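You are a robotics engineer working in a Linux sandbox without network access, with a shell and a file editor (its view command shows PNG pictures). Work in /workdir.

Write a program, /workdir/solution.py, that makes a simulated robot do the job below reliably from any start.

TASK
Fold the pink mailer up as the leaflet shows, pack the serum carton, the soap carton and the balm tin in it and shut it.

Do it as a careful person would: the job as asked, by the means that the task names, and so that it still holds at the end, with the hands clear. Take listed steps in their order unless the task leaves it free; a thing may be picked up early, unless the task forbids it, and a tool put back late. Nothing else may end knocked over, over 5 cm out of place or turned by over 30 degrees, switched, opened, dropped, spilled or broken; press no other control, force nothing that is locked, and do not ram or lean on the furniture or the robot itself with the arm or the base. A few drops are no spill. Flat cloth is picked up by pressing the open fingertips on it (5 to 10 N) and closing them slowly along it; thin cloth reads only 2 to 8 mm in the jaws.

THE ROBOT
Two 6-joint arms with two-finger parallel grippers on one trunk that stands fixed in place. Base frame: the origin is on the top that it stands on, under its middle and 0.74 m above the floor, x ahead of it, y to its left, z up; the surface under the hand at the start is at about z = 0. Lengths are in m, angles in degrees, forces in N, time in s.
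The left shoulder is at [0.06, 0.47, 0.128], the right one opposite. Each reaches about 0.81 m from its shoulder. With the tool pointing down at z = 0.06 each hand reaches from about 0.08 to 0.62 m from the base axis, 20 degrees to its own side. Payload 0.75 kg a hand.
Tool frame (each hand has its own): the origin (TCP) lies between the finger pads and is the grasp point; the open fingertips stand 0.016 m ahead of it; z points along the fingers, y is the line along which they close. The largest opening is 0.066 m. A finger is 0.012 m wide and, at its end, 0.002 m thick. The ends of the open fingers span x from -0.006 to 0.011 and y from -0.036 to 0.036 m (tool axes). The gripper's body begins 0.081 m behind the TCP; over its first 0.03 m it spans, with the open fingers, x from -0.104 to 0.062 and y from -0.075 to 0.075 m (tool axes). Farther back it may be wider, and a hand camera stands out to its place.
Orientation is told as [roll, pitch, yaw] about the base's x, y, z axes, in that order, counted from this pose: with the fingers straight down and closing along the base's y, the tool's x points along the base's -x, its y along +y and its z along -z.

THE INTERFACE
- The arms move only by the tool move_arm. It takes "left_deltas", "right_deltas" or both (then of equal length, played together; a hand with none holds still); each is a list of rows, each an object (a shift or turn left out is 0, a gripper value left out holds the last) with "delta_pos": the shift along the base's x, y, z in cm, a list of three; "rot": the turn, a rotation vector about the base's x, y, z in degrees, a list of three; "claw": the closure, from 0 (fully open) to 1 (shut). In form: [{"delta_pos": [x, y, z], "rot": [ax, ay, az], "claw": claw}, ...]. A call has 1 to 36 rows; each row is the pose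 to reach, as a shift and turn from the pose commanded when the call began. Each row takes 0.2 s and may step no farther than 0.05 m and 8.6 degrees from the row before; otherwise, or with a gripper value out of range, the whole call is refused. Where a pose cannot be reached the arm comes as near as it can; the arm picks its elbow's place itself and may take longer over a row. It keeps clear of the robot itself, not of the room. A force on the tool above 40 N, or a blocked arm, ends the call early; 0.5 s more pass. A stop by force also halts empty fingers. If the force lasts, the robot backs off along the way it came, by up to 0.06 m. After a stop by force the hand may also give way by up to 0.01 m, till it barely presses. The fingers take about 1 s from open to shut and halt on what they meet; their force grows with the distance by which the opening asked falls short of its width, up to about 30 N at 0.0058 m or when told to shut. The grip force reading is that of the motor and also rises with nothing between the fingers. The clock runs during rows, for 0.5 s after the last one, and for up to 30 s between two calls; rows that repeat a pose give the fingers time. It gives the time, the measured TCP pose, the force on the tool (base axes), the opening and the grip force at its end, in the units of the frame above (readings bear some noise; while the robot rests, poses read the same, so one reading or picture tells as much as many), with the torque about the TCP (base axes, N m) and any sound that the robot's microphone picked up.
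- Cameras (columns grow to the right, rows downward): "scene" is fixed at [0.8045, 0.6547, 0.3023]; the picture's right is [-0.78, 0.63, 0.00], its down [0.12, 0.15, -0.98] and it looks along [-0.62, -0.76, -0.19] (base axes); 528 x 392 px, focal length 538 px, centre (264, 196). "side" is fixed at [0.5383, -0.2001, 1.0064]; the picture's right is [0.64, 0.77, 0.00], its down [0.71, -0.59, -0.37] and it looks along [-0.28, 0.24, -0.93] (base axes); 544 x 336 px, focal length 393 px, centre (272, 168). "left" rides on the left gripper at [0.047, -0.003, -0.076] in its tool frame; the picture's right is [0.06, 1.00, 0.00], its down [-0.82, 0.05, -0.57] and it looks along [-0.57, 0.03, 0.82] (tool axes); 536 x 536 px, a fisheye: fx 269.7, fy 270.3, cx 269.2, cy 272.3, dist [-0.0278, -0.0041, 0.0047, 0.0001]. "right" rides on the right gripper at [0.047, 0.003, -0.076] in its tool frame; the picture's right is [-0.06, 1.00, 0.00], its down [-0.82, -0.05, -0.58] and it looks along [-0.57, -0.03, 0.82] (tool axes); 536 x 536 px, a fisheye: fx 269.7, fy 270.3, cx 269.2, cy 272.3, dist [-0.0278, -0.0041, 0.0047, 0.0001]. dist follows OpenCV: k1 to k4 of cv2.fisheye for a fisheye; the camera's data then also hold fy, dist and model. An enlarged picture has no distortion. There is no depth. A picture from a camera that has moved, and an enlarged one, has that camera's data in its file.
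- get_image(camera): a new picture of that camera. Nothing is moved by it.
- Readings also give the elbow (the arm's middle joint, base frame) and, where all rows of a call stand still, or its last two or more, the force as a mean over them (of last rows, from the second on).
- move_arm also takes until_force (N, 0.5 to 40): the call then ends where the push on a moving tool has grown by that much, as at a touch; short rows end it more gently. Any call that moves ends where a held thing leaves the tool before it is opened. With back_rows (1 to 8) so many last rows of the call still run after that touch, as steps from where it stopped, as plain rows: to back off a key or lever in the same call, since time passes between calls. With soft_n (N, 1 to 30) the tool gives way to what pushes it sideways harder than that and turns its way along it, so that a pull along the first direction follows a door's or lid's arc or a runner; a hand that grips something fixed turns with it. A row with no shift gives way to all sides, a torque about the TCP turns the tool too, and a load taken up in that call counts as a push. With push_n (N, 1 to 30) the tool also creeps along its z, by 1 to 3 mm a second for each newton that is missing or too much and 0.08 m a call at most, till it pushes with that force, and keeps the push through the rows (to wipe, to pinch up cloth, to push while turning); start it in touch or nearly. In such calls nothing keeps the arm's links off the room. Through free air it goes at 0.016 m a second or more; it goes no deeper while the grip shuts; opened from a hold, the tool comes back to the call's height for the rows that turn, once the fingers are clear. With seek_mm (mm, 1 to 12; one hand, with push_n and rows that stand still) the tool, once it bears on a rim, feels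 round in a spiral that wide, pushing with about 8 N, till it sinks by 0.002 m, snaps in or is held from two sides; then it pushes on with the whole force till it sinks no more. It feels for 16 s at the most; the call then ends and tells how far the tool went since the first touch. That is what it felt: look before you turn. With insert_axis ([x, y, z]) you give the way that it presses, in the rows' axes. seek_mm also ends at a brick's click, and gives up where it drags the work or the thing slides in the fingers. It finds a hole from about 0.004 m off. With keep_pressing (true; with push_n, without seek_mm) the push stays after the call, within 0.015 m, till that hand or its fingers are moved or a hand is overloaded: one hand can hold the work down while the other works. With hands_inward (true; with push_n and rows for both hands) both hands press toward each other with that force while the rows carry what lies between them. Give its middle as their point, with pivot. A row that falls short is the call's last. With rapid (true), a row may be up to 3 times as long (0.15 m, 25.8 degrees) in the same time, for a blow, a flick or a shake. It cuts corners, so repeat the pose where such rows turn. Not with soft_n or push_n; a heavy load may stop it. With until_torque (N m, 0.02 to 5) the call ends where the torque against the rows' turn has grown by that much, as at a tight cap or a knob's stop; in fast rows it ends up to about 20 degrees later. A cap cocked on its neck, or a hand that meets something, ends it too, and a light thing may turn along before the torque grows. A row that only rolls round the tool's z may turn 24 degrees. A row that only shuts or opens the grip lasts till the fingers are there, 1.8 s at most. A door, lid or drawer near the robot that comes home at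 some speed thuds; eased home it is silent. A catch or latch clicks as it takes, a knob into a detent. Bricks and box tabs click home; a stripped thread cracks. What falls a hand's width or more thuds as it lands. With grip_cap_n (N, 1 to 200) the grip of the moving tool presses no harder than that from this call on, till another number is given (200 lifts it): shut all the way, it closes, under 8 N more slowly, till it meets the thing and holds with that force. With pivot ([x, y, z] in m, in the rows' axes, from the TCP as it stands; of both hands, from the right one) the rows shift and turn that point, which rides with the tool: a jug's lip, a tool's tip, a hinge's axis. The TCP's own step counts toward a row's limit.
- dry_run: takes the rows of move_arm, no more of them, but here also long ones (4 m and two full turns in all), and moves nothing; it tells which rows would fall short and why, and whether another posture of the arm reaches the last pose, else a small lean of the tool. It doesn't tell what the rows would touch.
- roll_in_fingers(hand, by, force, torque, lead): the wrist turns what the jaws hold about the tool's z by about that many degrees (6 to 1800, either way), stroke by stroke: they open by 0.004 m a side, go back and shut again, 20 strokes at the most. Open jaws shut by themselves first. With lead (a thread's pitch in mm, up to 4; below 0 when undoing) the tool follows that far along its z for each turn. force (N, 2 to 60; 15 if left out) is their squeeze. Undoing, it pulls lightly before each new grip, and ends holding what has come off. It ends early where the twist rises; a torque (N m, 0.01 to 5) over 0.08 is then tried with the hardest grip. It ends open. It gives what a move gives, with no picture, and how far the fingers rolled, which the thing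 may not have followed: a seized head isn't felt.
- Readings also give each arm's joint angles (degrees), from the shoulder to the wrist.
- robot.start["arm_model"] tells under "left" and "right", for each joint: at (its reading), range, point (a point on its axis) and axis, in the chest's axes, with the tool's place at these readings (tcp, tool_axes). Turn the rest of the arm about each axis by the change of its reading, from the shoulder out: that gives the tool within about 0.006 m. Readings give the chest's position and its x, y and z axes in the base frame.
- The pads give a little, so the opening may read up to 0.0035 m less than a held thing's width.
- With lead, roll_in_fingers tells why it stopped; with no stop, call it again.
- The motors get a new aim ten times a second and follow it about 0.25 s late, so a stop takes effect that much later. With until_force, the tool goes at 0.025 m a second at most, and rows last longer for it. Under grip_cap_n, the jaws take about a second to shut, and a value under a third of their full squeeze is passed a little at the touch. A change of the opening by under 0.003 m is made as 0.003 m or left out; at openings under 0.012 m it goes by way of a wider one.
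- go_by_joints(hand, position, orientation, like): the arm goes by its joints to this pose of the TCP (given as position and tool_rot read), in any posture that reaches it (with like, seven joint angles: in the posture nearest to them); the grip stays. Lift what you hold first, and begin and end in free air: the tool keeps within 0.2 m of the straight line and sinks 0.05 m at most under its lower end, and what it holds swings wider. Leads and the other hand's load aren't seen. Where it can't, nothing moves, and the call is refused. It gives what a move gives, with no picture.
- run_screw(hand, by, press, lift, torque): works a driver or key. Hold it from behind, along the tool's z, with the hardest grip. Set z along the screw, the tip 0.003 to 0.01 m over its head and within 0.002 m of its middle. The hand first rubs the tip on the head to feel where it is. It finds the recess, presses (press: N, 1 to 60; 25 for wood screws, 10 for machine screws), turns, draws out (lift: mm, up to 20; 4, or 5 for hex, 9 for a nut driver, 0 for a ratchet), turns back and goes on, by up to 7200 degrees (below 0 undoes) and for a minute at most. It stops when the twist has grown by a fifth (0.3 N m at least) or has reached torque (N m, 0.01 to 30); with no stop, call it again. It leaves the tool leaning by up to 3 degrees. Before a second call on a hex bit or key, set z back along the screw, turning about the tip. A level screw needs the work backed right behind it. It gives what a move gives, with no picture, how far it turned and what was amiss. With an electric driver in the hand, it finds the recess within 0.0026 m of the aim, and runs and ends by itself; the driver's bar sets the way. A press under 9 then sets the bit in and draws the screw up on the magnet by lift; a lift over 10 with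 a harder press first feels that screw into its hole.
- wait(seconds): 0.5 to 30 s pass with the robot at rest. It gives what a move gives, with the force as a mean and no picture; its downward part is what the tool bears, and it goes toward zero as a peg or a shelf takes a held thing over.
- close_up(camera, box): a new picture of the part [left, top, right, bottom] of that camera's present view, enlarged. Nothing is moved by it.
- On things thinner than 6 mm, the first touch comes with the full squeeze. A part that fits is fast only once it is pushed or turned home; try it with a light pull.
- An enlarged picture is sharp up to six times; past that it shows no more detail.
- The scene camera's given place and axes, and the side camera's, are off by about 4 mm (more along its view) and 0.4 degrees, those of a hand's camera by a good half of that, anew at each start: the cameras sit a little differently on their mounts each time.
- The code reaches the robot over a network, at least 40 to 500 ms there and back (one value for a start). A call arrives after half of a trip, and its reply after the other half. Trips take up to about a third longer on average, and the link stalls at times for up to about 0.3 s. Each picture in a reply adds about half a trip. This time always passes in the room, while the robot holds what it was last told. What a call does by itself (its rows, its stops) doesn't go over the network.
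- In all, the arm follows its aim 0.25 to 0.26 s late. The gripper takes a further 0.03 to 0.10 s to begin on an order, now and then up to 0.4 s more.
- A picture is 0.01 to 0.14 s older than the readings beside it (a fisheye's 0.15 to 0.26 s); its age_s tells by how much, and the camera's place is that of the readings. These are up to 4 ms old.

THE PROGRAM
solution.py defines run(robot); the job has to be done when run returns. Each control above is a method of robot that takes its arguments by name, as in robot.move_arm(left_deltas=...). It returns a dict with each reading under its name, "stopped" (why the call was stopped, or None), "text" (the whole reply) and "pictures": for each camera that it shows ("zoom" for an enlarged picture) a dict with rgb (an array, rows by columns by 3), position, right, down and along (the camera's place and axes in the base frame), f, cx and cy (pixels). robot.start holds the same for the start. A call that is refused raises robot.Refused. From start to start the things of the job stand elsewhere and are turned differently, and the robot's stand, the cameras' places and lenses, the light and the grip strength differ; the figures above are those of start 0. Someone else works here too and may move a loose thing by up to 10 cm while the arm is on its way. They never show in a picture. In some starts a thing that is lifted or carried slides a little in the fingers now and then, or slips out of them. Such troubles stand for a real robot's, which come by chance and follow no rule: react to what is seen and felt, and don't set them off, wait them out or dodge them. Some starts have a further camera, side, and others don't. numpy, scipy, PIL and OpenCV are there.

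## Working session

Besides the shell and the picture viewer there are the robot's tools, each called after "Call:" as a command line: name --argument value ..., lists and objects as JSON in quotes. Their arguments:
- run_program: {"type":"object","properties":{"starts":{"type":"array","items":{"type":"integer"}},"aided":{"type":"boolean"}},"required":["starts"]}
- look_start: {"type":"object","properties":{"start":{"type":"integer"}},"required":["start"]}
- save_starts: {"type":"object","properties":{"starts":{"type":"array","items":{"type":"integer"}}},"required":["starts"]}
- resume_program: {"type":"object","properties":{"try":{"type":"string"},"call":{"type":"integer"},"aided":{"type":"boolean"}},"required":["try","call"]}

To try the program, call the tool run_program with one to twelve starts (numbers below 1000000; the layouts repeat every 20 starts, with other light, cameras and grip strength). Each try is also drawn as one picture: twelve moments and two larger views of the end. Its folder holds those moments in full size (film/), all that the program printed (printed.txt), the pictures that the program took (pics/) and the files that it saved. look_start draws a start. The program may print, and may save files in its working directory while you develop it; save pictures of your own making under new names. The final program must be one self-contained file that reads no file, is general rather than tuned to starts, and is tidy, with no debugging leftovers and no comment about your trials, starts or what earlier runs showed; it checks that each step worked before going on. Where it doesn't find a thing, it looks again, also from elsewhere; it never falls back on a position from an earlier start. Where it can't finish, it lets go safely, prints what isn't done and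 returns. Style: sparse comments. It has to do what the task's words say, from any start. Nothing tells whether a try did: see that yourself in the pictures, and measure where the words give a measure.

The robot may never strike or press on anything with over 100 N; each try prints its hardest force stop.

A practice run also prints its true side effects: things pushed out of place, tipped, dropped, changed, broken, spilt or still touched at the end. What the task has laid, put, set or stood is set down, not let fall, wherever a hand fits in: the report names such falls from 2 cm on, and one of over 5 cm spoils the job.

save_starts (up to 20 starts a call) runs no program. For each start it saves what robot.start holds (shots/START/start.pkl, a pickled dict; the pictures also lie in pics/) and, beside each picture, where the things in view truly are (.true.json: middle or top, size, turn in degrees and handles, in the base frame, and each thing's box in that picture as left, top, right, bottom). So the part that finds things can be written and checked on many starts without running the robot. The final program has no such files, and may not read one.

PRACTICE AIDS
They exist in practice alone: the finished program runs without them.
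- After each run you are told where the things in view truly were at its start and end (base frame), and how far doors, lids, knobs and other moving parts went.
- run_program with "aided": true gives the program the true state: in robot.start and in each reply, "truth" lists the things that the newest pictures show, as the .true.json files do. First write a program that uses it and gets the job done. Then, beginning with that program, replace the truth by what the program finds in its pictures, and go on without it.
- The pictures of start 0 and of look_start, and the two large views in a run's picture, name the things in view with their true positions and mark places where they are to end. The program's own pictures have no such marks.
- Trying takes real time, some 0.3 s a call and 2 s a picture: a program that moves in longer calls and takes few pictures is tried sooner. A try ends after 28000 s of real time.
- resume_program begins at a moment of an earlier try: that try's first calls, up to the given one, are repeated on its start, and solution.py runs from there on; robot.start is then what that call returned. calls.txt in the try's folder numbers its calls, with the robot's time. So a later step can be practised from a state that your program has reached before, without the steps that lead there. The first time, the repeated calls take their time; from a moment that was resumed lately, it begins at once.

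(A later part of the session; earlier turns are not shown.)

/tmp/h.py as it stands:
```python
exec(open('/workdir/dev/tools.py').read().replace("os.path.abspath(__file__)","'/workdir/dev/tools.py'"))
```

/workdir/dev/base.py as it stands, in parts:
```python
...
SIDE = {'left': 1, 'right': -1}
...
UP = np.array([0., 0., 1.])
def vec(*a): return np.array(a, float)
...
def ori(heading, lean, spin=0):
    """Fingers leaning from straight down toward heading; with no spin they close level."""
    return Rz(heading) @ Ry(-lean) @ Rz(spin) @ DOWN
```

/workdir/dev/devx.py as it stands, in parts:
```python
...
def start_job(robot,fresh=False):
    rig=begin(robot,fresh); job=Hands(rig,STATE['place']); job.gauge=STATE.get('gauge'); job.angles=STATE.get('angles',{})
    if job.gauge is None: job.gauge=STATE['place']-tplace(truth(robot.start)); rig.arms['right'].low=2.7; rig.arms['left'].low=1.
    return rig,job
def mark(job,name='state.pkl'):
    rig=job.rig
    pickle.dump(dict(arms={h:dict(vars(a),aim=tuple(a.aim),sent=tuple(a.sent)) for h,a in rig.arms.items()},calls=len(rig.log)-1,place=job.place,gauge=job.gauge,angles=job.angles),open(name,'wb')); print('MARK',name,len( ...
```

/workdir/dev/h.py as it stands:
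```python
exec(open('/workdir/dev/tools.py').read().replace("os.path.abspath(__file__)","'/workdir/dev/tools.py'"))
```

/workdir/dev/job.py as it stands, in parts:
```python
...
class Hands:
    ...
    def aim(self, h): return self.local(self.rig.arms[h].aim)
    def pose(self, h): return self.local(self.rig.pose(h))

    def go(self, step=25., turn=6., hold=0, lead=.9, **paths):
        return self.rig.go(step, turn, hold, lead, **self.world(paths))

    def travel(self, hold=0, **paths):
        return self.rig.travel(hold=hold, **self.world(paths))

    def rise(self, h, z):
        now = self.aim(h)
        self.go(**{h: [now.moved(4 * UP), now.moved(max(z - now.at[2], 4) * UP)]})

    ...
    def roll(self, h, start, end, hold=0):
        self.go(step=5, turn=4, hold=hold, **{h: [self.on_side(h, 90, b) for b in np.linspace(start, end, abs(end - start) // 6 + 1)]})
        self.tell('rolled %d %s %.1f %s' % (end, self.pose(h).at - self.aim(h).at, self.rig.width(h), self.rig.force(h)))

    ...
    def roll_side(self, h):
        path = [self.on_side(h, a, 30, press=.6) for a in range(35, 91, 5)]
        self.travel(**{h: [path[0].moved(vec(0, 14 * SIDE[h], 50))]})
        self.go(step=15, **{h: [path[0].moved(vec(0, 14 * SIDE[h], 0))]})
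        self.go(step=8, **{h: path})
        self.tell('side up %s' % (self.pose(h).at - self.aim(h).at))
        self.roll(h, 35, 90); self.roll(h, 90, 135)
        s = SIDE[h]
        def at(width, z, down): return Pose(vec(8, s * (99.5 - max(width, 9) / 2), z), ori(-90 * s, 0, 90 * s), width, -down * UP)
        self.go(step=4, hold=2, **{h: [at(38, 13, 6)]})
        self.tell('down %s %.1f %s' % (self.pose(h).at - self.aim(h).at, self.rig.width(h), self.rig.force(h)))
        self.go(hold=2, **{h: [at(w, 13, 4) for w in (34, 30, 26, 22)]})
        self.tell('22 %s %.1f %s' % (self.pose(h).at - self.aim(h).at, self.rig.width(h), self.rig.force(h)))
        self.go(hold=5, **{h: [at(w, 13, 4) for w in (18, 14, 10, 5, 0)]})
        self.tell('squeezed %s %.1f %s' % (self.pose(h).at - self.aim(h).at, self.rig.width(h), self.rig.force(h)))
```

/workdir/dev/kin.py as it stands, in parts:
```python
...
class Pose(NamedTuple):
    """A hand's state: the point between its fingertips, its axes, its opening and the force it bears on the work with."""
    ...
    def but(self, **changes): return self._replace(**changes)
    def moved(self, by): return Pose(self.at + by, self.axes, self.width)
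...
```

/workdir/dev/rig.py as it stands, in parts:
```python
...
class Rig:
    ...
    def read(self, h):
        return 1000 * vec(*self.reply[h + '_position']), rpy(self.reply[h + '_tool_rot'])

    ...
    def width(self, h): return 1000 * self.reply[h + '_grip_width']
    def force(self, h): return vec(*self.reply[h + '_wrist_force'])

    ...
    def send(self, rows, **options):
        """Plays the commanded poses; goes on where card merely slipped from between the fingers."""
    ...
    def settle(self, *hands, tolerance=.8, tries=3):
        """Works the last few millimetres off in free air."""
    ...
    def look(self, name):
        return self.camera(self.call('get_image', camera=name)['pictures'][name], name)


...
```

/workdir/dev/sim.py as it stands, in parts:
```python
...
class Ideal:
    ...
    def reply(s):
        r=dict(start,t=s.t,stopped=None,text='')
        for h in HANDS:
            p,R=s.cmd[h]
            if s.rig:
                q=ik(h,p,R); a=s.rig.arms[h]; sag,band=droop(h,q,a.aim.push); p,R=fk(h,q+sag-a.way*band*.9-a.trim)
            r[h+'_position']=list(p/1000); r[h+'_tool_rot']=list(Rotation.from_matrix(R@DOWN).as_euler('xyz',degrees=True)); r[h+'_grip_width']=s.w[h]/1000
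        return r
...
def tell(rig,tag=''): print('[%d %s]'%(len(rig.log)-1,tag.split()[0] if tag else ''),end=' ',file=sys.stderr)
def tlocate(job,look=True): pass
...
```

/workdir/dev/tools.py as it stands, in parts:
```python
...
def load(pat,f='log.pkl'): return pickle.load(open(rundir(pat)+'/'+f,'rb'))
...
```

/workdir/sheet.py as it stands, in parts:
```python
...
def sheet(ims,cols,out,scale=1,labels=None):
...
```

Call:
resume_program --try "042_start4" --call 154 --aided true

```text
start 4: the program ran to its end; ended at 360 s after 11 calls; force stops 0; side effects: mailer left back ear is still touched; mailer right side is still touched; mailer right inner is still touched; picture: runs/043_start4/film.png
truly, at the start (base frame, m): pink mailer middle [0.277, -0.128, 0.002], turned 93.0 degrees; serum carton middle [0.198, 0.23, 0.024], turned 88.0 degrees; pink mailer inside top [0.273, -0.128, 0.003], turned 93.0 degrees; soap carton middle [0.268, 0.228, 0.02], turned 81.0 degrees; balm tin middle [0.341, 0.213, 0.02], turned 85.0 degrees; pink mailer right outer wall middle [0.27, 0.001, 0.002], turned to -0.0 degrees (shut 90.0, open 0.0); pink mailer right front ear middle [0.358, -0.001, 0.002], turned to -0.0 degrees (shut 90.0, open 0.0); pink mailer front wall middle [0.366, -0.122, 0.002], turned to 0.0 degrees (shut 90.0, open 0.0); pink mailer right wall top middle [0.268, 0.035, 0.002], turned to 0.0 degrees (shut 90.0, open 0.0); pink mailer right back ear middle [0.182, -0.012, 0.002], turned to 0.0 degrees (shut 90.0, open 0.0); pink mailer back wall middle [0.188, -0.133, 0.002], turned to -0.0 degrees (shut 90.0, open 0.0); pink mailer right inner wall middle [0.266, 0.068, 0.002], turned to 0.0 degrees (shut 90.0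, open 0.0); order board middle [0.27, 0.224, 0.005], turned 85.0 degrees; pink mailer left outer wall middle [0.285, -0.256, 0.002], turned to -0.0 degrees (shut 90.0, open 0.0); pink mailer right lid wing middle [0.093, -0.029, 0.002], turned to 0.0 degrees (shut 90.0, open 0.0); pink mailer left front ear middle [0.373, -0.243, 0.002], turned to -0.0 degrees (shut 90.0, open 0.0)
truly, at the end (base frame, m): pink mailer middle [0.28, -0.118, 0.005], turned 93.0 degrees; serum carton middle [0.198, 0.23, 0.024], turned 88.0 degrees; pink mailer inside top [0.276, -0.119, 0.006], turned 93.0 degrees; soap carton middle [0.268, 0.228, 0.02], turned 81.0 degrees; balm tin middle [0.341, 0.213, 0.02], turned 85.0 degrees; pink mailer right outer wall middle [0.274, -0.021, 0.039], turned to 89.9 degrees (shut 90.0, open 0.0); pink mailer right inner wall middle [0.275, -0.028, 0.041], turned to 109.5 degrees (shut 90.0, open 0.0); pink mailer left back ear middle [0.252, -0.216, 0.031], turned to 90.2 degrees (shut 90.0, open 0.0); pink mailer right front ear middle [0.309, -0.023, 0.039], turned to 89.6 degrees (shut 90.0, open 0.0); pink mailer right back ear middle [0.242, -0.026, 0.037], turned to 89.6 degrees (shut 90.0, open 0.0); pink mailer right wall top middle [0.275, -0.025, 0.07], turned to 70.6 degrees (shut 90.0, open 0.0); pink mailer left outer wall middle [0.286, -0.242, 0.019], turned to 34.8 degrees (shut 90.0, open 0.0); pink mailer left front ear middle [0.319, -0.21, 0.033], turned to 94.0 degrees (shut 90.0, open 0.0); pink mailer left wall top middle [0.288, -0.27, 0.037], turned to 1.1 degrees (shut 90.0, open 0.0); pink mailer left inner wall middle [0.289, -0.288, 0.065], turned to 25.4 degrees (shut 90.0, open 0.0); pink mailer left lid wing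 middle [0.226, -0.235, 0.121], turned to 0.2 degrees (shut 90.0, open 0.0)
truly, parts that move: pink mailer right outer wall turns from 90 (shut) to 0 (open) degrees: -0 at the start, -0 to 90.5 on the way, 89.9 at the end; pink mailer right front ear turns from 90 (shut) to 0 (open) degrees: -0 at the start, -78.8 to 172 on the way, 89.6 at the end; pink mailer front wall turns from 90 (shut) to 0 (open) degrees: 0 at the start, 0 to 161.6 on the way, 84.8 at the end; pink mailer right wall top turns from 90 (shut) to 0 (open) degrees: 0 at the start, 0 to 98.1 on the way, 70.6 at the end; pink mailer right back ear turns from 90 (shut) to 0 (open) degrees: 0 at the start, 0 to 172 on the way, 89.6 at the end; pink mailer back wall turns from 90 (shut) to 0 (open) degrees: -0 at the start, -0.1 to 89 on the way, 89 at the end; pink mailer right inner wall turns from 90 (shut) to 0 (open) degrees: 0 at the start, 0 to 109.5 on the way, 109.5 at the end; pink mailer left outer wall turns from 90 (shut) to 0 (open) degrees: -0 at the start, -0.1 to 80.4 on the way, 34.8 at the end
3 side up [-0.8 -1.  -0.8] [ 278.3 -119.7    3.8] z2 t0 baea+=92.6 baea-=90.1 frea+=94.3 frea-=94.1 in+=11.0 in-=25.4 ou+=90.5 ou-=34.8 to+=20.1
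4 rolled 90 [-0.7  2.6 -6.8] 56.0 [-1.2  3.3  2.2] [ 278.3 -119.7    3.8] z2 t0 in+=19.6 to+=75.9
5 rolled 135 [ 1.1  1.  -1.2] 36.5 [0.1 2.5 2.4] [ 279.  -120.     3.4] z2 t0 baea-=90.6 frea+=91.0 in+=36.7 ou+=89.4 to+=98.1
6 down [-1.6  2.6 -9.5] 36.5 [-0.1  0.8  5. ] [ 279.  -120.     3.4] z2 t0 baea+=90.0 frea+=89.9 in+=56.7 ou+=88.9
STOP 355.5 stopped in row 5 (left hand): the held thing left the tool; the commanded pose is now the measured one
8 22 [-1.2  1.7 -2.5] 20.6 [ 1.  -1.1 -2.1] [ 278.7 -119.     3.2] z4 t1 baea+=89.5 frea+=89.4 in+=89.8 to+=79.0
9 squeezed [ 0.1  0.9 -0.7] 8.3 [ 0.3 -3.2 -2.8] [ 279.7 -118.3    3.2] z5 t2 in+=109.5 ou+=90.0 to+=70.6
MARK s5.pkl 9
10  [ 279.7 -118.     3.2] z5 t2 
11  [ 279.7 -118.     3.2] z5 t2 
MARK state.pkl 11
```

```bash
cd /workdir; ls runs/043_start4/pics | tail -5; python3 -c "
exec(open('/workdir/dev/h.py').read())
log=load('043*')
a=log[10][2]['pictures']['zoom']['rgb']; b=log[11][2]['pictures']['left']['rgb']
b=cv2.resize(b,None,fx=1.6,fy=1.6,interpolation=cv2.INTER_CUBIC)
sheet([np.clip(x*1.6,0,255).astype(np.uint8) for x in (a,b)],2,'/workdir/v/a.png',1,['a','b'])
"
```

```text
190_scene.png
201_zoom.json
201_zoom.png
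202_left.json
202_left.png
```

View /workdir/v/a.png

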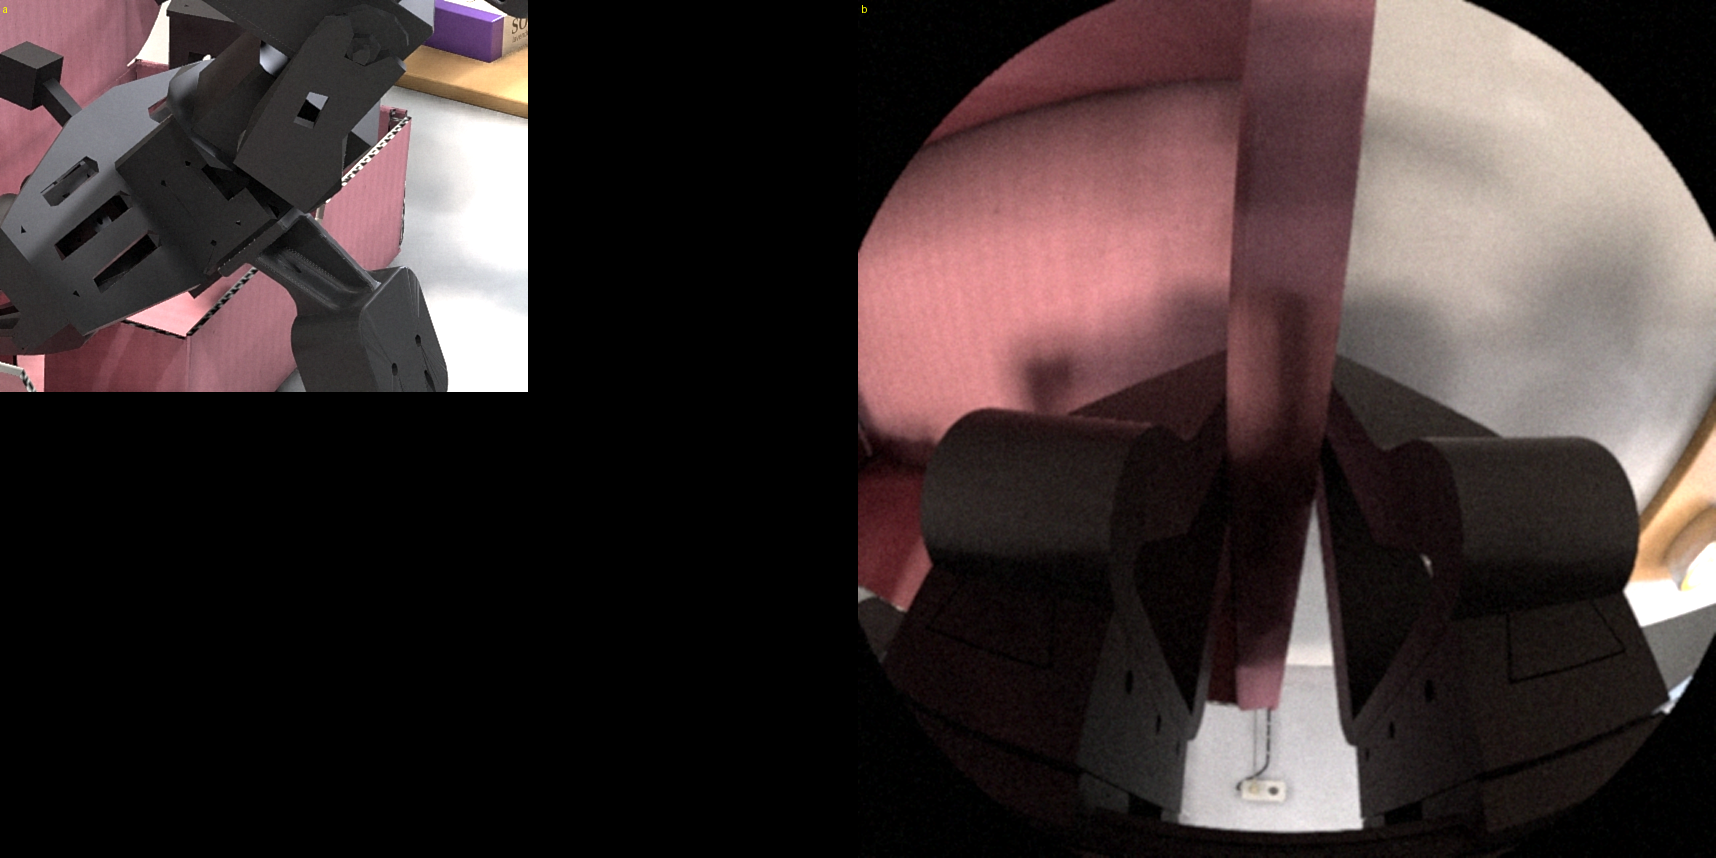

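```bash
cd /workdir/dev; cat > g8.py <<'E'
def run(robot):
    rig,job=start_job(robot); A=job.angles; h='left'
    def T(tag): job.tell('%s %s w%.1f g%.1f %s'%(tag,job.pose(h).at,rig.width(h),rig.reply[h+'_gripper_force'],rig.force(h)))
    def cap(n): rig.send({h:[rig.arms[h].sent]*8},grip_cap_n=n); T('cap %d'%n)
    try:
        job.go(step=3,hold=2,left=[job.aim(h).but(at=vec(8,95,6),push=-6*UP)]); T('down')
        cap(14); cap(8); cap(5); cap(3.5)
        job.go(step=3,hold=2,left=[job.aim(h).but(at=vec(8,95,20),push=0*UP)]); T('up')
        job.go(step=3,hold=2,left=[job.aim(h).but(at=vec(8,95,6),push=-6*UP)]); T('down')
        cap(2)
    finally: mark(job); pickle.dump(rig.log,open('log.pkl','wb'))
E
cd ..; ./mk g8.py '043*' state.pkl; python3 dev/sim.py resume 2>&1 | tail -1
```

```text
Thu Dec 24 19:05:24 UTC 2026
dry ok 8 calls 16 s
```

Call:
resume_program --try "043_start4" --call 165 --aided true

```text
start 4: the program ran to its end; ended at 377 s after 8 calls; force stops 0; side effects: mailer left back ear is still touched; mailer right side is still touched; mailer right inner is still touched; picture: runs/044_start4/film.png
truly, at the start (base frame, m): pink mailer middle [0.277, -0.128, 0.002], turned 93.0 degrees; serum carton middle [0.198, 0.23, 0.024], turned 88.0 degrees; pink mailer inside top [0.273, -0.128, 0.003], turned 93.0 degrees; soap carton middle [0.268, 0.228, 0.02], turned 81.0 degrees; balm tin middle [0.341, 0.213, 0.02], turned 85.0 degrees; pink mailer right outer wall middle [0.27, 0.001, 0.002], turned to -0.0 degrees (shut 90.0, open 0.0); pink mailer right front ear middle [0.358, -0.001, 0.002], turned to -0.0 degrees (shut 90.0, open 0.0); pink mailer front wall middle [0.366, -0.122, 0.002], turned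 to 0.0 degrees (shut 90.0, open 0.0); pink mailer right wall top middle [0.268, 0.035, 0.002], turned to 0.0 degrees (shut 90.0, open 0.0); pink mailer right back ear middle [0.182, -0.012, 0.002], turned to 0.0 degrees (shut 90.0, open 0.0); pink mailer back wall middle [0.188, -0.133, 0.002], turned to -0.0 degrees (shut 90.0, open 0.0); pink mailer right inner wall middle [0.266, 0.068, 0.002], turned to 0.0 degrees (shut 90.0, open 0.0); order board middle [0.27, 0.224, 0.005], turned 85.0 degrees; pink mailer left outer wall middle [0.285, -0.256, 0.002], turned to -0.0 degrees (shut 90.0, open 0.0); pink mailer right lid wing middle [0.093, -0.029, 0.002], turned to 0.0 degrees (shut 90.0, open 0.0); pink mailer left front ear middle [0.373, -0.243, 0.002], turned to -0.0 degrees (shut 90.0, open 0.0)
truly, at the end (base frame, m): pink mailer middle [0.279, -0.119, 0.002], turned 94.0 degrees; serum carton middle [0.198, 0.23, 0.024], turned 88.0 degrees; pink mailer inside top [0.275, -0.12, 0.003], turned 94.0 degrees; soap carton middle [0.268, 0.228, 0.02], turned 81.0 degrees; balm tin middle [0.341, 0.213, 0.02], turned 85.0 degrees; pink mailer right outer wall middle [0.272, -0.021, 0.032], turned to 89.8 degrees (shut 90.0, open 0.0); pink mailer right inner wall middle [0.272, -0.027, 0.034], turned to 105.8 degrees (shut 90.0, open 0.0); pink mailer left back ear middle [0.252, -0.216, 0.031], turned to 89.5 degrees (shut 90.0, open 0.0); pink mailer right front ear middle [0.307, -0.022, 0.032], turned to 89.5 degrees (shut 90.0, open 0.0); pink mailer right wall top middle [0.272, -0.024, 0.064], turned to 74.5 degrees (shut 90.0, open 0.0); pink mailer left outer wall middle [0.287, -0.242, 0.019], turned to 34.8 degrees (shut 90.0, open 0.0); pink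 mailer right back ear middle [0.239, -0.027, 0.031], turned to 89.6 degrees (shut 90.0, open 0.0); pink mailer left front ear middle [0.32, -0.21, 0.032], turned to 93.9 degrees (shut 90.0, open 0.0); pink mailer left wall top middle [0.289, -0.27, 0.039], turned to 1.1 degrees (shut 90.0, open 0.0); pink mailer left inner wall middle [0.291, -0.287, 0.067], turned to 25.4 degrees (shut 90.0, open 0.0); pink mailer left lid wing middle [0.226, -0.233, 0.121], turned to 0.2 degrees (shut 90.0, open 0.0)
truly, parts that move: pink mailer right outer wall turns from 90 (shut) to 0 (open) degrees: -0 at the start, -0 to 90.5 on the way, 89.8 at the end; pink mailer right front ear turns from 90 (shut) to 0 (open) degrees: -0 at the start, -0 to 94.3 on the way, 89.5 at the end; pink mailer front wall turns from 90 (shut) to 0 (open) degrees: 0 at the start, 0 to 84.8 on the way, 84.8 at the end; pink mailer right wall top turns from 90 (shut) to 0 (open) degrees: 0 at the start, 0 to 98.1 on the way, 74.5 at the end; pink mailer right back ear turns from 90 (shut) to 0 (open) degrees: 0 at the start, 0 to 92.7 on the way, 89.6 at the end; pink mailer back wall turns from 90 (shut) to 0 (open) degrees: -0 at the start, -0 to 89 on the way, 89 at the end; pink mailer right inner wall turns from 90 (shut) to 0 (open) degrees: 0 at the start, 0 to 109.5 on the way, 105.8 at the end; pink mailer left outer wall turns from 90 (shut) to 0 (open) degrees: -0 at the start, -0 to 34.8 on the way, 34.8 at the end
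1 down [ 8.  95.2  6.2] w8.3 g22.3 [ 1.1 -2.2  2. ] [ 279.7 -119.7    3.2] z2 t0 baea+=89.6 baea-=90.2 frea+=89.6 frea-=94.0 in+=108.2 in-=25.4 ou+=89.9 ou-=34.8 to+=71.9
2 cap 14 [ 7.8 95.2  5.8] w8.3 g22.0 [ 0.8 -1.8  3.3] [ 279.7 -119.7    3.2] z2 t0 
3 cap 8 [ 7.8 95.2  5.8] w8.3 g21.5 [ 1.3 -1.8  3.4] [ 279.7 -119.7    3.2] z2 t0 
4 cap 5 [ 7.8 95.2  5.8] w8.3 g21.7 [ 0.7 -1.7  4.1] [ 279.7 -119.7    3.2] z2 t0 
5 cap 3 [ 7.8 95.3  5.8] w8.3 g21.5 [ 0.5 -1.7  3.9] [ 279.7 -119.7    3.2] z2 t0 
6 up [ 8.8 96.  19.2] w8.6 g22.7 [ 0.3  2.1 -7.3] [ 280.  -118.     2.9] z8 t4 baea-=90.8 in+=109.2 to+=70.9
7 down [ 5.9 95.7  6.2] w8.3 g22.0 [-0.3  0.9  0.9] [ 279.  -119.     4.1] z2 t0 baea-=89.4 in+=105.9 to+=74.4
8 cap 2 [ 5.8 95.8  6.3] w8.3 g21.6 [-0.4  0.7  1.9] [ 279.  -119.     4.1] z2 t0 
MARK state.pkl 8
```

```bash
cd /workdir/dev; cat > g8.py <<'E'
def run(robot):
    rig,job=start_job(robot); A=job.angles; h='left'
    def T(tag): job.tell('%s %s w%.1f g%.1f %s'%(tag,job.pose(h).at,rig.width(h),rig.reply[h+'_gripper_force'],rig.force(h)))
    def cap(n): rig.send({h:[rig.arms[h].sent]*8},grip_cap_n=n); T('cap %d'%n)
    try:
        job.go(step=3,hold=2,left=[job.aim(h).but(at=vec(8,95,7),push=-4*UP)]); T('down')
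        for w in (11.5,15,19,26):
            job.go(hold=4,left=[job.aim(h).but(width=w)]); T('w %.1f'%w); print(rig.reply['text'].split('\n')[-2:])
    finally: mark(job); pickle.dump(rig.log,open('log.pkl','wb'))
E
cd ..; ./mk g8.py '043*' state.pkl; python3 dev/sim.py resume 2>&1 | tail -1
```

```text
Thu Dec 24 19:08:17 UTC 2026
dry ok 5 calls 7 s
```

Call:
resume_program --try "043_start4" --call 165 --aided true

```text
start 4: the program ran to its end; ended at 368 s after 5 calls; force stops 0; side effects: mailer left back ear is still touched; picture: runs/045_start4/film.png
truly, at the start (base frame, m): pink mailer middle [0.277, -0.128, 0.002], turned 93.0 degrees; serum carton middle [0.198, 0.23, 0.024], turned 88.0 degrees; pink mailer inside top [0.273, -0.128, 0.003], turned 93.0 degrees; soap carton middle [0.268, 0.228, 0.02], turned 81.0 degrees; balm tin middle [0.341, 0.213, 0.02], turned 85.0 degrees; pink mailer right outer wall middle [0.27, 0.001, 0.002], turned to -0.0 degrees (shut 90.0, open 0.0); pink mailer right front ear middle [0.358, -0.001, 0.002], turned to -0.0 degrees (shut 90.0, open 0.0); pink mailer front wall middle [0.366, -0.122, 0.002], turned to 0.0 degrees (shut 90.0, open 0.0); pink mailer right wall top middle [0.268, 0.035, 0.002], turned to 0.0 degrees (shut 90.0, open 0.0); pink mailer right back ear middle [0.182, -0.012, 0.002], turned to 0.0 degrees (shut 90.0, open 0.0); pink mailer back wall middle [0.188, -0.133, 0.002], turned to -0.0 degrees (shut 90.0, open 0.0); pink mailer right inner wall middle [0.266, 0.068, 0.002], turned to 0.0 degrees (shut 90.0, open 0.0); order board middle [0.27, 0.224, 0.005], turned 85.0 degrees; pink mailer left outer wall middle [0.285, -0.256, 0.002], turned to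 -0.0 degrees (shut 90.0, open 0.0); pink mailer right lid wing middle [0.093, -0.029, 0.002], turned to 0.0 degrees (shut 90.0, open 0.0); pink mailer left front ear middle [0.373, -0.243, 0.002], turned to -0.0 degrees (shut 90.0, open 0.0)
truly, at the end (base frame, m): pink mailer middle [0.279, -0.12, 0.002], turned 94.0 degrees; serum carton middle [0.198, 0.23, 0.024], turned 88.0 degrees; pink mailer inside top [0.275, -0.12, 0.004], turned 94.0 degrees; soap carton middle [0.268, 0.228, 0.02], turned 81.0 degrees; balm tin middle [0.341, 0.213, 0.02], turned 85.0 degrees; pink mailer right outer wall middle [0.273, -0.021, 0.033], turned to 89.7 degrees (shut 90.0, open 0.0); pink mailer right inner wall middle [0.273, -0.028, 0.035], turned to 102.1 degrees (shut 90.0, open 0.0); pink mailer left back ear middle [0.252, -0.216, 0.031], turned to 90.2 degrees (shut 90.0, open 0.0); pink mailer right front ear middle [0.308, -0.023, 0.033], turned to 89.6 degrees (shut 90.0, open 0.0); pink mailer right wall top middle [0.273, -0.025, 0.064], turned to 77.0 degrees (shut 90.0, open 0.0); pink mailer left outer wall middle [0.287, -0.243, 0.019], turned to 34.8 degrees (shut 90.0, open 0.0); pink mailer right back ear middle [0.24, -0.027, 0.032], turned to 89.5 degrees (shut 90.0, open 0.0); pink mailer left front ear middle [0.32, -0.21, 0.032], turned to 94.0 degrees (shut 90.0, open 0.0); pink mailer left wall top middle [0.289, -0.271, 0.038], turned to 1.1 degrees (shut 90.0, open 0.0); pink mailer left inner wall middle [0.29, -0.288, 0.066], turned to 25.4 degrees (shut 90.0, open 0.0); pink mailer left lid wing middle [0.226, -0.233, 0.121], turned to 0.2 degrees (shut 90.0, open 0.0)
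truly, parts that move: pink mailer right outer wall turns from 90 (shut) to 0 (open) degrees: -0 at the start, -0 to 90 on the way, 89.7 at the end; pink mailer right front ear turns from 90 (shut) to 0 (open) degrees: -0 at the start, -0 to 89.6 on the way, 89.6 at the end; pink mailer front wall turns from 90 (shut) to 0 (open) degrees: 0 at the start, 0 to 0 on the way, 0 at the end; pink mailer right wall top turns from 90 (shut) to 0 (open) degrees: 0 at the start, 0 to 77 on the way, 77 at the end; pink mailer right back ear turns from 90 (shut) to 0 (open) degrees: 0 at the start, 0 to 89.6 on the way, 89.5 at the end; pink mailer back wall turns from 90 (shut) to 0 (open) degrees: -0 at the start, -0 to -0 on the way, -0 at the end; pink mailer right inner wall turns from 90 (shut) to 0 (open) degrees: 0 at the start, 0 to 109.5 on the way, 102.1 at the end; pink mailer left outer wall turns from 90 (shut) to 0 (open) degrees: -0 at the start, -0 to 34.8 on the way, 34.8 at the end
1 down [ 8.7 95.   8.9] w8.3 g22.6 [ 1.  -1.2 -0.4] [ 280.  -119.7    2.9] z3 t1 baea+=89.6 baea-=90.5 frea+=89.6 frea-=94.0 in+=108.9 in-=25.4 ou+=89.9 ou-=34.8 to+=71.3
2 w 11.5 [ 8.  95.3  8.9] w11.4 g0.4 [-1.1  2.9 -0.8] [ 279.  -119.     3.4] z3 t1 baea-=90.2 in+=103.6 to+=75.6
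['chest position: [-0.0001, -0.0001, 0.1281]', 'chest axes: [[1.0, 0.0, 0.0], [0.0, 1.0, 0.0], [0.0, 0.0, 1.0]]']
3 w 15.0 [ 9.  93.9 10.7] w15.4 g0.1 [-1.1  1.9  0.4] [ 279.  -119.3    3.6] z2 t0 in+=102.7 to+=76.4
['chest position: [-0.0001, -0.0001, 0.1281]', 'chest axes: [[1.0, 0.0, 0.0], [0.0, 1.0, 0.0], [0.0, 0.0, 1.0]]']
4 w 19.0 [ 7.8 93.8  9.8] w19.4 g0.0 [ 0.5 -0.9  0.8] [ 279.  -119.7    3.6] z2 t0 in+=102.4 to+=76.8
['chest position: [-0.0001, -0.0001, 0.1281]', 'chest axes: [[1.0, 0.0, 0.0], [0.0, 1.0, 0.0], [0.0, 0.0, 1.0]]']
5 w 26.0 [ 7.6 94.7  8.5] w26.4 g0.1 [ 0.7 -1.1  0.2] [ 279.  -119.7    3.6] z2 t0 in+=102.1
['chest position: [-0.0001, -0.0001, 0.1281]', 'chest axes: [[1.0, 0.0, 0.0], [0.0, 1.0, 0.0], [0.0, 0.0, 1.0]]']
MARK state.pkl 5
```

```bash
cd /workdir/dev; cat > g8.py <<'E'
def run(robot):
    rig,job=start_job(robot); A=job.angles; h='left'
    def T(tag): job.tell('%s %s w%.1f g%.1f %s'%(tag,job.pose(h).at,rig.width(h),rig.reply[h+'_gripper_force'],rig.force(h)))
    try:
        job.go(step=3,hold=2,left=[job.aim(h).but(at=vec(8,95,7),push=-4*UP)]); T('down')
        job.go(hold=4,left=[job.aim(h).but(width=12)]); T('w')
        job.go(hold=2,left=[job.aim(h).but(width=24)]); T('w')
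        job.rise(h,85); tlocate(job)
        to=Pose(vec(8,94,66),ori(-90,0,0),0)
        job.travel(hold=4,left=[to.moved(15*UP)]); job.go(step=4,left=[to.moved(6*UP)]); rig.settle(h); T('above')
        for f in (3,7,12,18,25):
            job.go(step=3,hold=1,left=[to.but(push=-f*UP)]); T('press %d'%f); print(rig.reply['text'].split('\n')[-1:] if 'chest' not in rig.reply['text'].split('\n')[-1] else '',end='')
        job.rise(h,90); T('off'); rig.look('left'); job.tell()
    finally: mark(job); pickle.dump(rig.log,open('log.pkl','wb'))
E
cd ..; ./mk g8.py '043*' state.pkl; python3 dev/sim.py resume 2>&1 | tail
```

```text
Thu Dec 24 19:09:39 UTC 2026
[9 press] 
!! call 10 left 1 from wi+ row 1 at [ -8. -75. -88.]
[10 press] 
!! call 11 left 2 from wi+ row 0 at [  8. -75. -88.]
[11 press] 
!! call 12 left 2 from lid row 0 at [ -16.  -75. -112.]

!! call 12 hands clear by 4 at row 0
[12 off] [13 ] 
dry ok 13 calls 16 s
```

```bash
cd /workdir/dev; sed -i 's/to=Pose(vec(8,94,66),ori(-90,0,0),0)/to=Pose(vec(8,93,66),ori(-90,0,90),0)/' g8.py; cd ..; ./mk g8.py '043*' state.pkl; python3 dev/sim.py resume 2>&1 | tail
```

```text
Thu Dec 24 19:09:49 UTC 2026
[3 w] [6 above] 
!! call 7 left 7 from frea+ row 1 at [-5. -2. -0.]
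[7 press] 
!! call 8 left 7 from frea+ row 0 at [-5. -2.  0.]
[8 press] 
!! call 9 left 7 from frea+ row 0 at [-5. -2. -0.]
[9 press] [10 press] [11 press] 
!! call 12 left 5 from frea+ row 0 at [-9. -6. -8.]
[12 off] [13 ] 
dry ok 13 calls 14 s
```

Call:
resume_program --try "043_start4" --call 165 --aided true

```text
start 4: the program ran to its end; ended at 378 s after 17 calls; force stops 0; side effects: mailer left back ear is still touched; picture: runs/046_start4/film.png
truly, at the start (base frame, m): pink mailer middle [0.277, -0.128, 0.002], turned 93.0 degrees; serum carton middle [0.198, 0.23, 0.024], turned 88.0 degrees; pink mailer inside top [0.273, -0.128, 0.003], turned 93.0 degrees; soap carton middle [0.268, 0.228, 0.02], turned 81.0 degrees; balm tin middle [0.341, 0.213, 0.02], turned 85.0 degrees; pink mailer right outer wall middle [0.27, 0.001, 0.002], turned to -0.0 degrees (shut 90.0, open 0.0); pink mailer right front ear middle [0.358, -0.001, 0.002], turned to -0.0 degrees (shut 90.0, open 0.0); pink mailer front wall middle [0.366, -0.122, 0.002], turned to 0.0 degrees (shut 90.0, open 0.0); pink mailer right wall top middle [0.268, 0.035, 0.002], turned to 0.0 degrees (shut 90.0, open 0.0); pink mailer right back ear middle [0.182, -0.012, 0.002], turned to 0.0 degrees (shut 90.0, open 0.0); pink mailer back wall middle [0.188, -0.133, 0.002], turned to -0.0 degrees (shut 90.0, open 0.0); pink mailer right inner wall middle [0.266, 0.068, 0.002], turned to 0.0 degrees (shut 90.0, open 0.0); order board middle [0.27, 0.224, 0.005], turned 85.0 degrees; pink mailer left outer wall middle [0.285, -0.256, 0.002], turned to -0.0 degrees (shut 90.0, open 0.0); pink mailer right lid wing middle [0.093, -0.029, 0.002], turned to 0.0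 degrees (shut 90.0, open 0.0); pink mailer left front ear middle [0.373, -0.243, 0.002], turned to -0.0 degrees (shut 90.0, open 0.0)
truly, at the end (base frame, m): pink mailer middle [0.279, -0.119, 0.002], turned 94.0 degrees; serum carton middle [0.198, 0.23, 0.024], turned 88.0 degrees; pink mailer inside top [0.275, -0.119, 0.003], turned 94.0 degrees; soap carton middle [0.268, 0.228, 0.02], turned 81.0 degrees; balm tin middle [0.341, 0.213, 0.02], turned 85.0 degrees; pink mailer left back ear middle [0.252, -0.216, 0.031], turned to 89.9 degrees (shut 90.0, open 0.0); pink mailer left outer wall middle [0.287, -0.242, 0.019], turned to 34.8 degrees (shut 90.0, open 0.0); pink mailer right wall top middle [0.273, -0.024, 0.063], turned to 93.8 degrees (shut 90.0, open 0.0); pink mailer left front ear middle [0.319, -0.21, 0.032], turned to 93.9 degrees (shut 90.0, open 0.0); pink mailer left wall top middle [0.289, -0.27, 0.038], turned to 1.1 degrees (shut 90.0, open 0.0); pink mailer right inner wall middle [0.273, -0.028, 0.033], turned to 85.5 degrees (shut 90.0, open 0.0); pink mailer right outer wall middle [0.272, -0.021, 0.033], turned to 89.6 degrees (shut 90.0, open 0.0); pink mailer right lid wing middle [0.212, -0.014, 0.122], turned to 1.0 degrees (shut 90.0, open 0.0); pink mailer left inner wall middle [0.29, -0.287, 0.066], turned to 25.4 degrees (shut 90.0, open 0.0); pink mailer right front ear middle [0.306, -0.022, 0.032], turned to 89.5 degrees (shut 90.0, open 0.0); pink mailer left lid wing middle [0.226, -0.233, 0.121], turned to 0.2 degrees (shut 90.0, open 0.0)
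truly, parts that move: pink mailer right outer wall turns from 90 (shut) to 0 (open) degrees: -0 at the start, -0 to 90 on the way, 89.6 at the end; pink mailer right front ear turns from 90 (shut) to 0 (open) degrees: -0 at the start, -0 to 89.6 on the way, 89.5 at the end; pink mailer front wall turns from 90 (shut) to 0 (open) degrees: 0 at the start, 0 to 0 on the way, 0 at the end; pink mailer right wall top turns from 90 (shut) to 0 (open) degrees: 0 at the start, 0 to 94.9 on the way, 93.8 at the end; pink mailer right back ear turns from 90 (shut) to 0 (open) degrees: 0 at the start, 0 to 89.6 on the way, 89.5 at the end; pink mailer back wall turns from 90 (shut) to 0 (open) degrees: -0 at the start, -0 to -0 on the way, -0 at the end; pink mailer right inner wall turns from 90 (shut) to 0 (open) degrees: 0 at the start, 0 to 109.5 on the way, 85.5 at the end; pink mailer left outer wall turns from 90 (shut) to 0 (open) degrees: -0 at the start, -0 to 34.8 on the way, 34.8 at the end
1 down [ 8.7 95.   8.9] w8.3 g22.6 [ 1.  -1.2 -0.4] [ 280.  -119.7    2.9] z3 t1 baea+=89.6 baea-=90.5 frea+=89.6 frea-=94.0 in+=108.9 in-=25.4 ou+=89.9 ou-=34.8 to+=71.3
2 w [ 8.4 95.5  8.9] w12.5 g0.1 [-0.1  2.1 -1.2] [ 279.7 -119.7    3.2] z3 t1 in+=103.3 to+=75.9
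3 w [ 8.3 93.5 11.3] w24.3 g0.0 [-1.   2.8  0.7] [ 279.3 -120.     3.2] z2 t0 in+=102.7 to+=76.4
10 above [ 8.2 92.8 72.4] w0.0 g23.0 [-0.4 -1.1  1.3] [ 279.  -120.     3.4] z2 t0 in+=101.7 to+=77.4
11 press 3 [ 8.2 92.5 65.4] w0.0 g23.5 [ 1.  -1.1  6.7] [ 279.  -120.     3.6] z2 t0 in+=98.5 to+=80.7 heard: click, click
['heard: click, click']12 press 7 [ 8.2 92.6 65.4] w0.0 g22.8 [ 1.3 -2.   5.2] [ 279.  -120.     3.6] z2 t0 
13 press 12 [ 8.2 92.6 65.4] w0.0 g23.3 [ 2.4 -5.  12.3] [ 279.  -120.     3.6] z2 t0 
14 press 18 [ 7.8 92.5 64.5] w0.0 g23.4 [ 1.3 -1.1 16.3] [ 279.  -120.     3.6] z2 t0 in+=90.9 to+=88.5
15 press 25 [ 8.  92.3 63.7] w0.0 g23.2 [ 1.8 -3.1 20.7] [ 279.  -120.     3.6] z2 t0 in+=85.5 to+=94.9
16 off [ 9.2 90.6 91.9] w0.0 g22.7 [-0.7  0.5 -1. ] [ 278.7 -119.     3.8] z2 t0 baea-=89.9 to+=93.8
17  [ 278.7 -119.     3.8] z2 t0 
MARK state.pkl 17
```

```bash
cd /workdir/dev; python3 - <<'E'
s=open('job.py').read()
a=s.index("        self.roll(h, 35, 90); self.roll(h, 90, 135)")
s=s[:a]+'''        self.roll(h, 35, 90); self.roll(h, 90, 135)
        self.go(step=4, hold=2, **{h: [self.astride(h, 38, 15, 3)]})
        self.tell('down %s %.1f %s' % (self.pose(h).at - self.aim(h).at, self.rig.width(h), self.rig.force(h)))
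        self.go(hold=3, **{h: [self.astride(h, w, 13, 5) for w in (34, 30, 26, 22, 18, 14, 10, 5, 0)]})
        self.tell('squeezed %s %.1f %s' % (self.pose(h).at - self.aim(h).at, self.rig.width(h), self.rig.force(h)))

    def astride(self, h, width, z, down=0., v=None):
        s = SIDE[h]
        return Pose(vec(8, s * (v or 99.5 - max(width, 9) / 2), z), ori(-90 * s, 0, 90 * s), width, -down * UP)

    def seat_side(self, h):
        """Eases the pinch so that the tabs drop into their slots, and presses them home."""
        self.go(hold=4, **{h: [self.astride(h, 12, 13, 4, 95)]})
        self.tell('eased')
        self.go(hold=1, **{h: [self.astride(h, 24, 13, 0, 95)]})
        self.go(**{h: [self.astride(h, 24, 80, 0, 95)]})
        self.go(hold=3, **{h: [self.astride(h, 0, 80, 0, 93)]})
        self.go(step=4, **{h: [self.astride(h, 0, 72, 0, 93)]})
        self.rig.settle(h)
        self.go(step=3, hold=2, **{h: [self.astride(h, 0, 65, f, 93) for f in (0, 5, 10, 15, 20)]})
        self.tell('pressed %s %s' % (self.pose(h).at - self.aim(h).at, self.rig.force(h)))
        self.go(**{h: [self.astride(h, 0, 66, 0, 93), self.astride(h, 0, 80, 0, 94)]})

    def hold_side(self, h):
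        self.go(hold=2, **{h: [self.astride(h, 26, 80, 0, 95)]})
        self.go(step=12, **{h: [self.astride(h, 26, 30, 0, 95)]})
        self.rig.settle(h)
        self.go(hold=4, **{h: [self.astride(h, 0, 30, 0, 95)]})
        self.go(**{h: [self.astride(h, 0, 30, 6, 95)]})
        self.tell('holding %.1f' % self.rig.width(h))
'''
open('job.py','w').write(s)
E
cat > g9.py <<'E'
def run(robot):
    rig,job=start_job(robot); A=job.angles
    try:
        tlocate(job); A.update({('outer',1):90,('top',1):90,('inner',1):90})
        job.hold_side('left')
        job.go(hold=3,right=[job.aim('right').but(width=22,push=0*UP)]); job.tell('released')
        job.rise('right',125); tlocate(job); job.tell('away'); mark(job,'s6.pkl')
        for k in ('outer','top','inner'): A.pop((k,-1),0)
        job.roll_side('right'); mark(job,'s7.pkl'); job.seat_side('right')
        job.rise('right',140); rig.look('scene'); job.tell()
    finally: mark(job); pickle.dump(rig.log,open('log.pkl','wb'))
E
cd ..; ./mk g9.py '046*' state.pkl; python3 dev/sim.py resume 2>&1 | grep -v "^$" | tail -40
```

```text
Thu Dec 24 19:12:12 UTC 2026
!! call 1 left 3 from in+ row 0 at [ -5. -13.  -0.]
!! call 2 left 1 from frea+ row 3 at [ -2. -13.   0.]
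!! call 3 left 1 from frea+ row 0 at [-14. -12. -20.]
!! call 4 left 1 from frea+ row 0 at [-14. -12. -20.]
[4 holding] 
!! call 5 right 1 from in- row 0 at [-16. -75. -96.]
[5 released] 
!! call 6 right 1 from in- row 0 at [-25. -75. -88.]
[6 away] [9 side] 
!! call 10 right 5 from frea- row 12 at [ -5. -28.   0.]
[10 rolled] 
!! call 11 right 4 from frea- row 1 at [ -5. -27.  -0.]
[11 rolled] [12 down] 
!! call 13 right 1 from frea- row 8 at [ 2.  6. -8.]
[13 squeezed] 
!! call 14 right 1 from frea- row 1 at [-5.  6.  0.]
[14 eased] 
!! call 15 right 7 from frea- row 0 at [ 2. 12. -0.]
[19 pressed] [22 ] 
dry ok 22 calls 38 s
```

Call:
resume_program --try "046_start4" --call 182 --aided true

```text
start 4: the program ran to its end; ended at 419 s after 28 calls; force stops 4, the hardest at 55 N; side effects: mailer right side is still touched; mailer right inner is still touched; mailer left inner is still touched; picture: runs/047_start4/film.png
truly, at the start (base frame, m): pink mailer middle [0.277, -0.128, 0.002], turned 93.0 degrees; serum carton middle [0.198, 0.23, 0.024], turned 88.0 degrees; pink mailer inside top [0.273, -0.128, 0.003], turned 93.0 degrees; soap carton middle [0.268, 0.228, 0.02], turned 81.0 degrees; balm tin middle [0.341, 0.213, 0.02], turned 85.0 degrees; pink mailer right outer wall middle [0.27, 0.001, 0.002], turned to -0.0 degrees (shut 90.0, open 0.0); pink mailer right front ear middle [0.358, -0.001, 0.002], turned to -0.0 degrees (shut 90.0, open 0.0); pink mailer front wall middle [0.366, -0.122, 0.002], turned to 0.0 degrees (shut 90.0, open 0.0); pink mailer right wall top middle [0.268, 0.035, 0.002], turned to 0.0 degrees (shut 90.0, open 0.0); pink mailer right back ear middle [0.182, -0.012, 0.002], turned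 to 0.0 degrees (shut 90.0, open 0.0); pink mailer back wall middle [0.188, -0.133, 0.002], turned to -0.0 degrees (shut 90.0, open 0.0); pink mailer right inner wall middle [0.266, 0.068, 0.002], turned to 0.0 degrees (shut 90.0, open 0.0); order board middle [0.27, 0.224, 0.005], turned 85.0 degrees; pink mailer left outer wall middle [0.285, -0.256, 0.002], turned to -0.0 degrees (shut 90.0, open 0.0); pink mailer right lid wing middle [0.093, -0.029, 0.002], turned to 0.0 degrees (shut 90.0, open 0.0); pink mailer left front ear middle [0.373, -0.243, 0.002], turned to -0.0 degrees (shut 90.0, open 0.0)
truly, at the end (base frame, m): pink mailer middle [0.281, -0.122, 0.033], turned 94.0 degrees; serum carton middle [0.198, 0.23, 0.024], turned 88.0 degrees; pink mailer inside top [0.277, -0.122, 0.034], turned 94.0 degrees; soap carton middle [0.268, 0.228, 0.02], turned 81.0 degrees; balm tin middle [0.341, 0.213, 0.02], turned 85.0 degrees; pink mailer left inner wall middle [0.288, -0.214, 0.153], turned to 5.0 degrees (shut 90.0, open 0.0); pink mailer right inner wall middle [0.275, -0.026, 0.041], turned to 86.5 degrees (shut 90.0, open 0.0); pink mailer right outer wall middle [0.274, -0.019, 0.04], turned to 90.4 degrees (shut 90.0, open 0.0); pink mailer right wall top middle [0.274, -0.016, 0.07], turned to 94.0 degrees (shut 90.0, open 0.0); pink mailer right front ear middle [0.308, -0.02, 0.04], turned to 90.0 degrees (shut 90.0, open 0.0); pink mailer left wall top middle [0.288, -0.214, 0.12], turned to -7.5 degrees (shut 90.0, open 0.0); pink mailer right back ear middle [0.241, -0.025, 0.04], turned to 90.0 degrees (shut 90.0, open 0.0); pink mailer left outer wall middle [0.287, -0.215, 0.086], turned to 80.1 degrees (shut 90.0, open 0.0); pink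 mailer left front ear middle [0.32, -0.203, 0.083], turned to 94.4 degrees (shut 90.0, open 0.0); pink mailer left lid wing middle [0.227, -0.205, 0.175], turned to 0.2 degrees (shut 90.0, open 0.0); pink mailer left back ear middle [0.254, -0.208, 0.083], turned to 92.4 degrees (shut 90.0, open 0.0)
truly, parts that move: pink mailer right outer wall turns from 90 (shut) to 0 (open) degrees: -0 at the start, -0 to 90.4 on the way, 90.4 at the end; pink mailer right front ear turns from 90 (shut) to 0 (open) degrees: -0 at the start, -0 to 90 on the way, 90 at the end; pink mailer front wall turns from 90 (shut) to 0 (open) degrees: 0 at the start, 0 to 88.4 on the way, 88.4 at the end; pink mailer right wall top turns from 90 (shut) to 0 (open) degrees: 0 at the start, 0 to 94.9 on the way, 94 at the end; pink mailer right back ear turns from 90 (shut) to 0 (open) degrees: 0 at the start, 0 to 90 on the way, 90 at the end; pink mailer back wall turns from 90 (shut) to 0 (open) degrees: -0 at the start, -0 to 89.4 on the way, 89.4 at the end; pink mailer right inner wall turns from 90 (shut) to 0 (open) degrees: 0 at the start, 0 to 109.5 on the way, 86.5 at the end; pink mailer left outer wall turns from 90 (shut) to 0 (open) degrees: -0 at the start, -0 to 90.6 on the way, 80.1 at the end
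6 holding 8.3 [ 278.3 -119.     3.8] z2 t0 baea+=89.5 baea-=89.7 frea+=89.5 frea-=93.9 in+=86.7 in-=25.4 ou+=89.7 ou-=34.8 to+=93.8
7 released [ 278.3 -119.     3.8] z2 t0 
9 away [ 278.2 -118.9    3.7] z2 t0 front=88.3
MARK s6.pkl 9
12 side up [-1.7  1.   9.1] [ 278.  -118.     4.1] z2 t0 in-=27.0 ou-=71.6 to-=2.4
13 rolled 90 [-2.3 -2.3  4.8] 54.1 [-2.  -2.3 -0.8] [ 278.  -117.     4.1] z2 t0 in-=18.8 ou-=83.4
14 rolled 135 [-2.1 -1.3  6.2] 37.8 [-2.  -3.  -0.9] [ 278.  -117.     4.1] z2 t1 ou+=90.3
15 down [ 0.2  2.8 25. ] 39.8 [-7.  -7.5 37.8] [ 278.  -116.6    4.1] z2 t0 baea+=89.5 frea+=89.5 in-=27.2 ou+=89.8 ou-=87.7 to-=-11.0
STOP 407.0 stopped in row 2 (right hand): the force on the tool passed its limit at 45 N (the readings are from after the stop); the commanded pose is now the measured one
16 squeezed [0. 0. 0.] 40.5 [-0.3 -1.9  0.3] [ 278.  -116.     4.1] z2 t0 in-=22.9 ou-=85.6 to-=-5.5
MARK s7.pkl 16
STOP 408.2 stopped in row 3 (right hand): the force on the tool passed its limit at 55 N (the readings are from after the stop); the commanded pose is now the measured one
17 eased [ 281.  -113.     4.1] z2 t0 baea+=89.9 baea-=91.8 frea+=89.9 in-=14.0 ou+=90.4 ou-=88.5 to-=-11.2
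STOP 409.5 stopped in row 3 (right hand): the force on the tool passed its limit at 46 N (the readings are from after the stop); the commanded pose is now the measured one
STOP 416.7 stopped in row 4 (right hand): the force on the tool passed its limit at 45 N (the readings are from after the stop); the commanded pose is now the measured one
25 pressed [0. 0. 0.] [-0.4 -2.8  2.2] [ 282.  -112.     4.1] z2 t0 baea-=97.9 frea-=98.0 in-=4.8 ou-=90.6 to-=-5.9
28  [ 280.7 -121.7    3.9] z33 t13 baea-=92.4 frea-=94.4 in+=86.5 ou-=80.1 to+=94.0 to-=-7.5
MARK state.pkl 28
```

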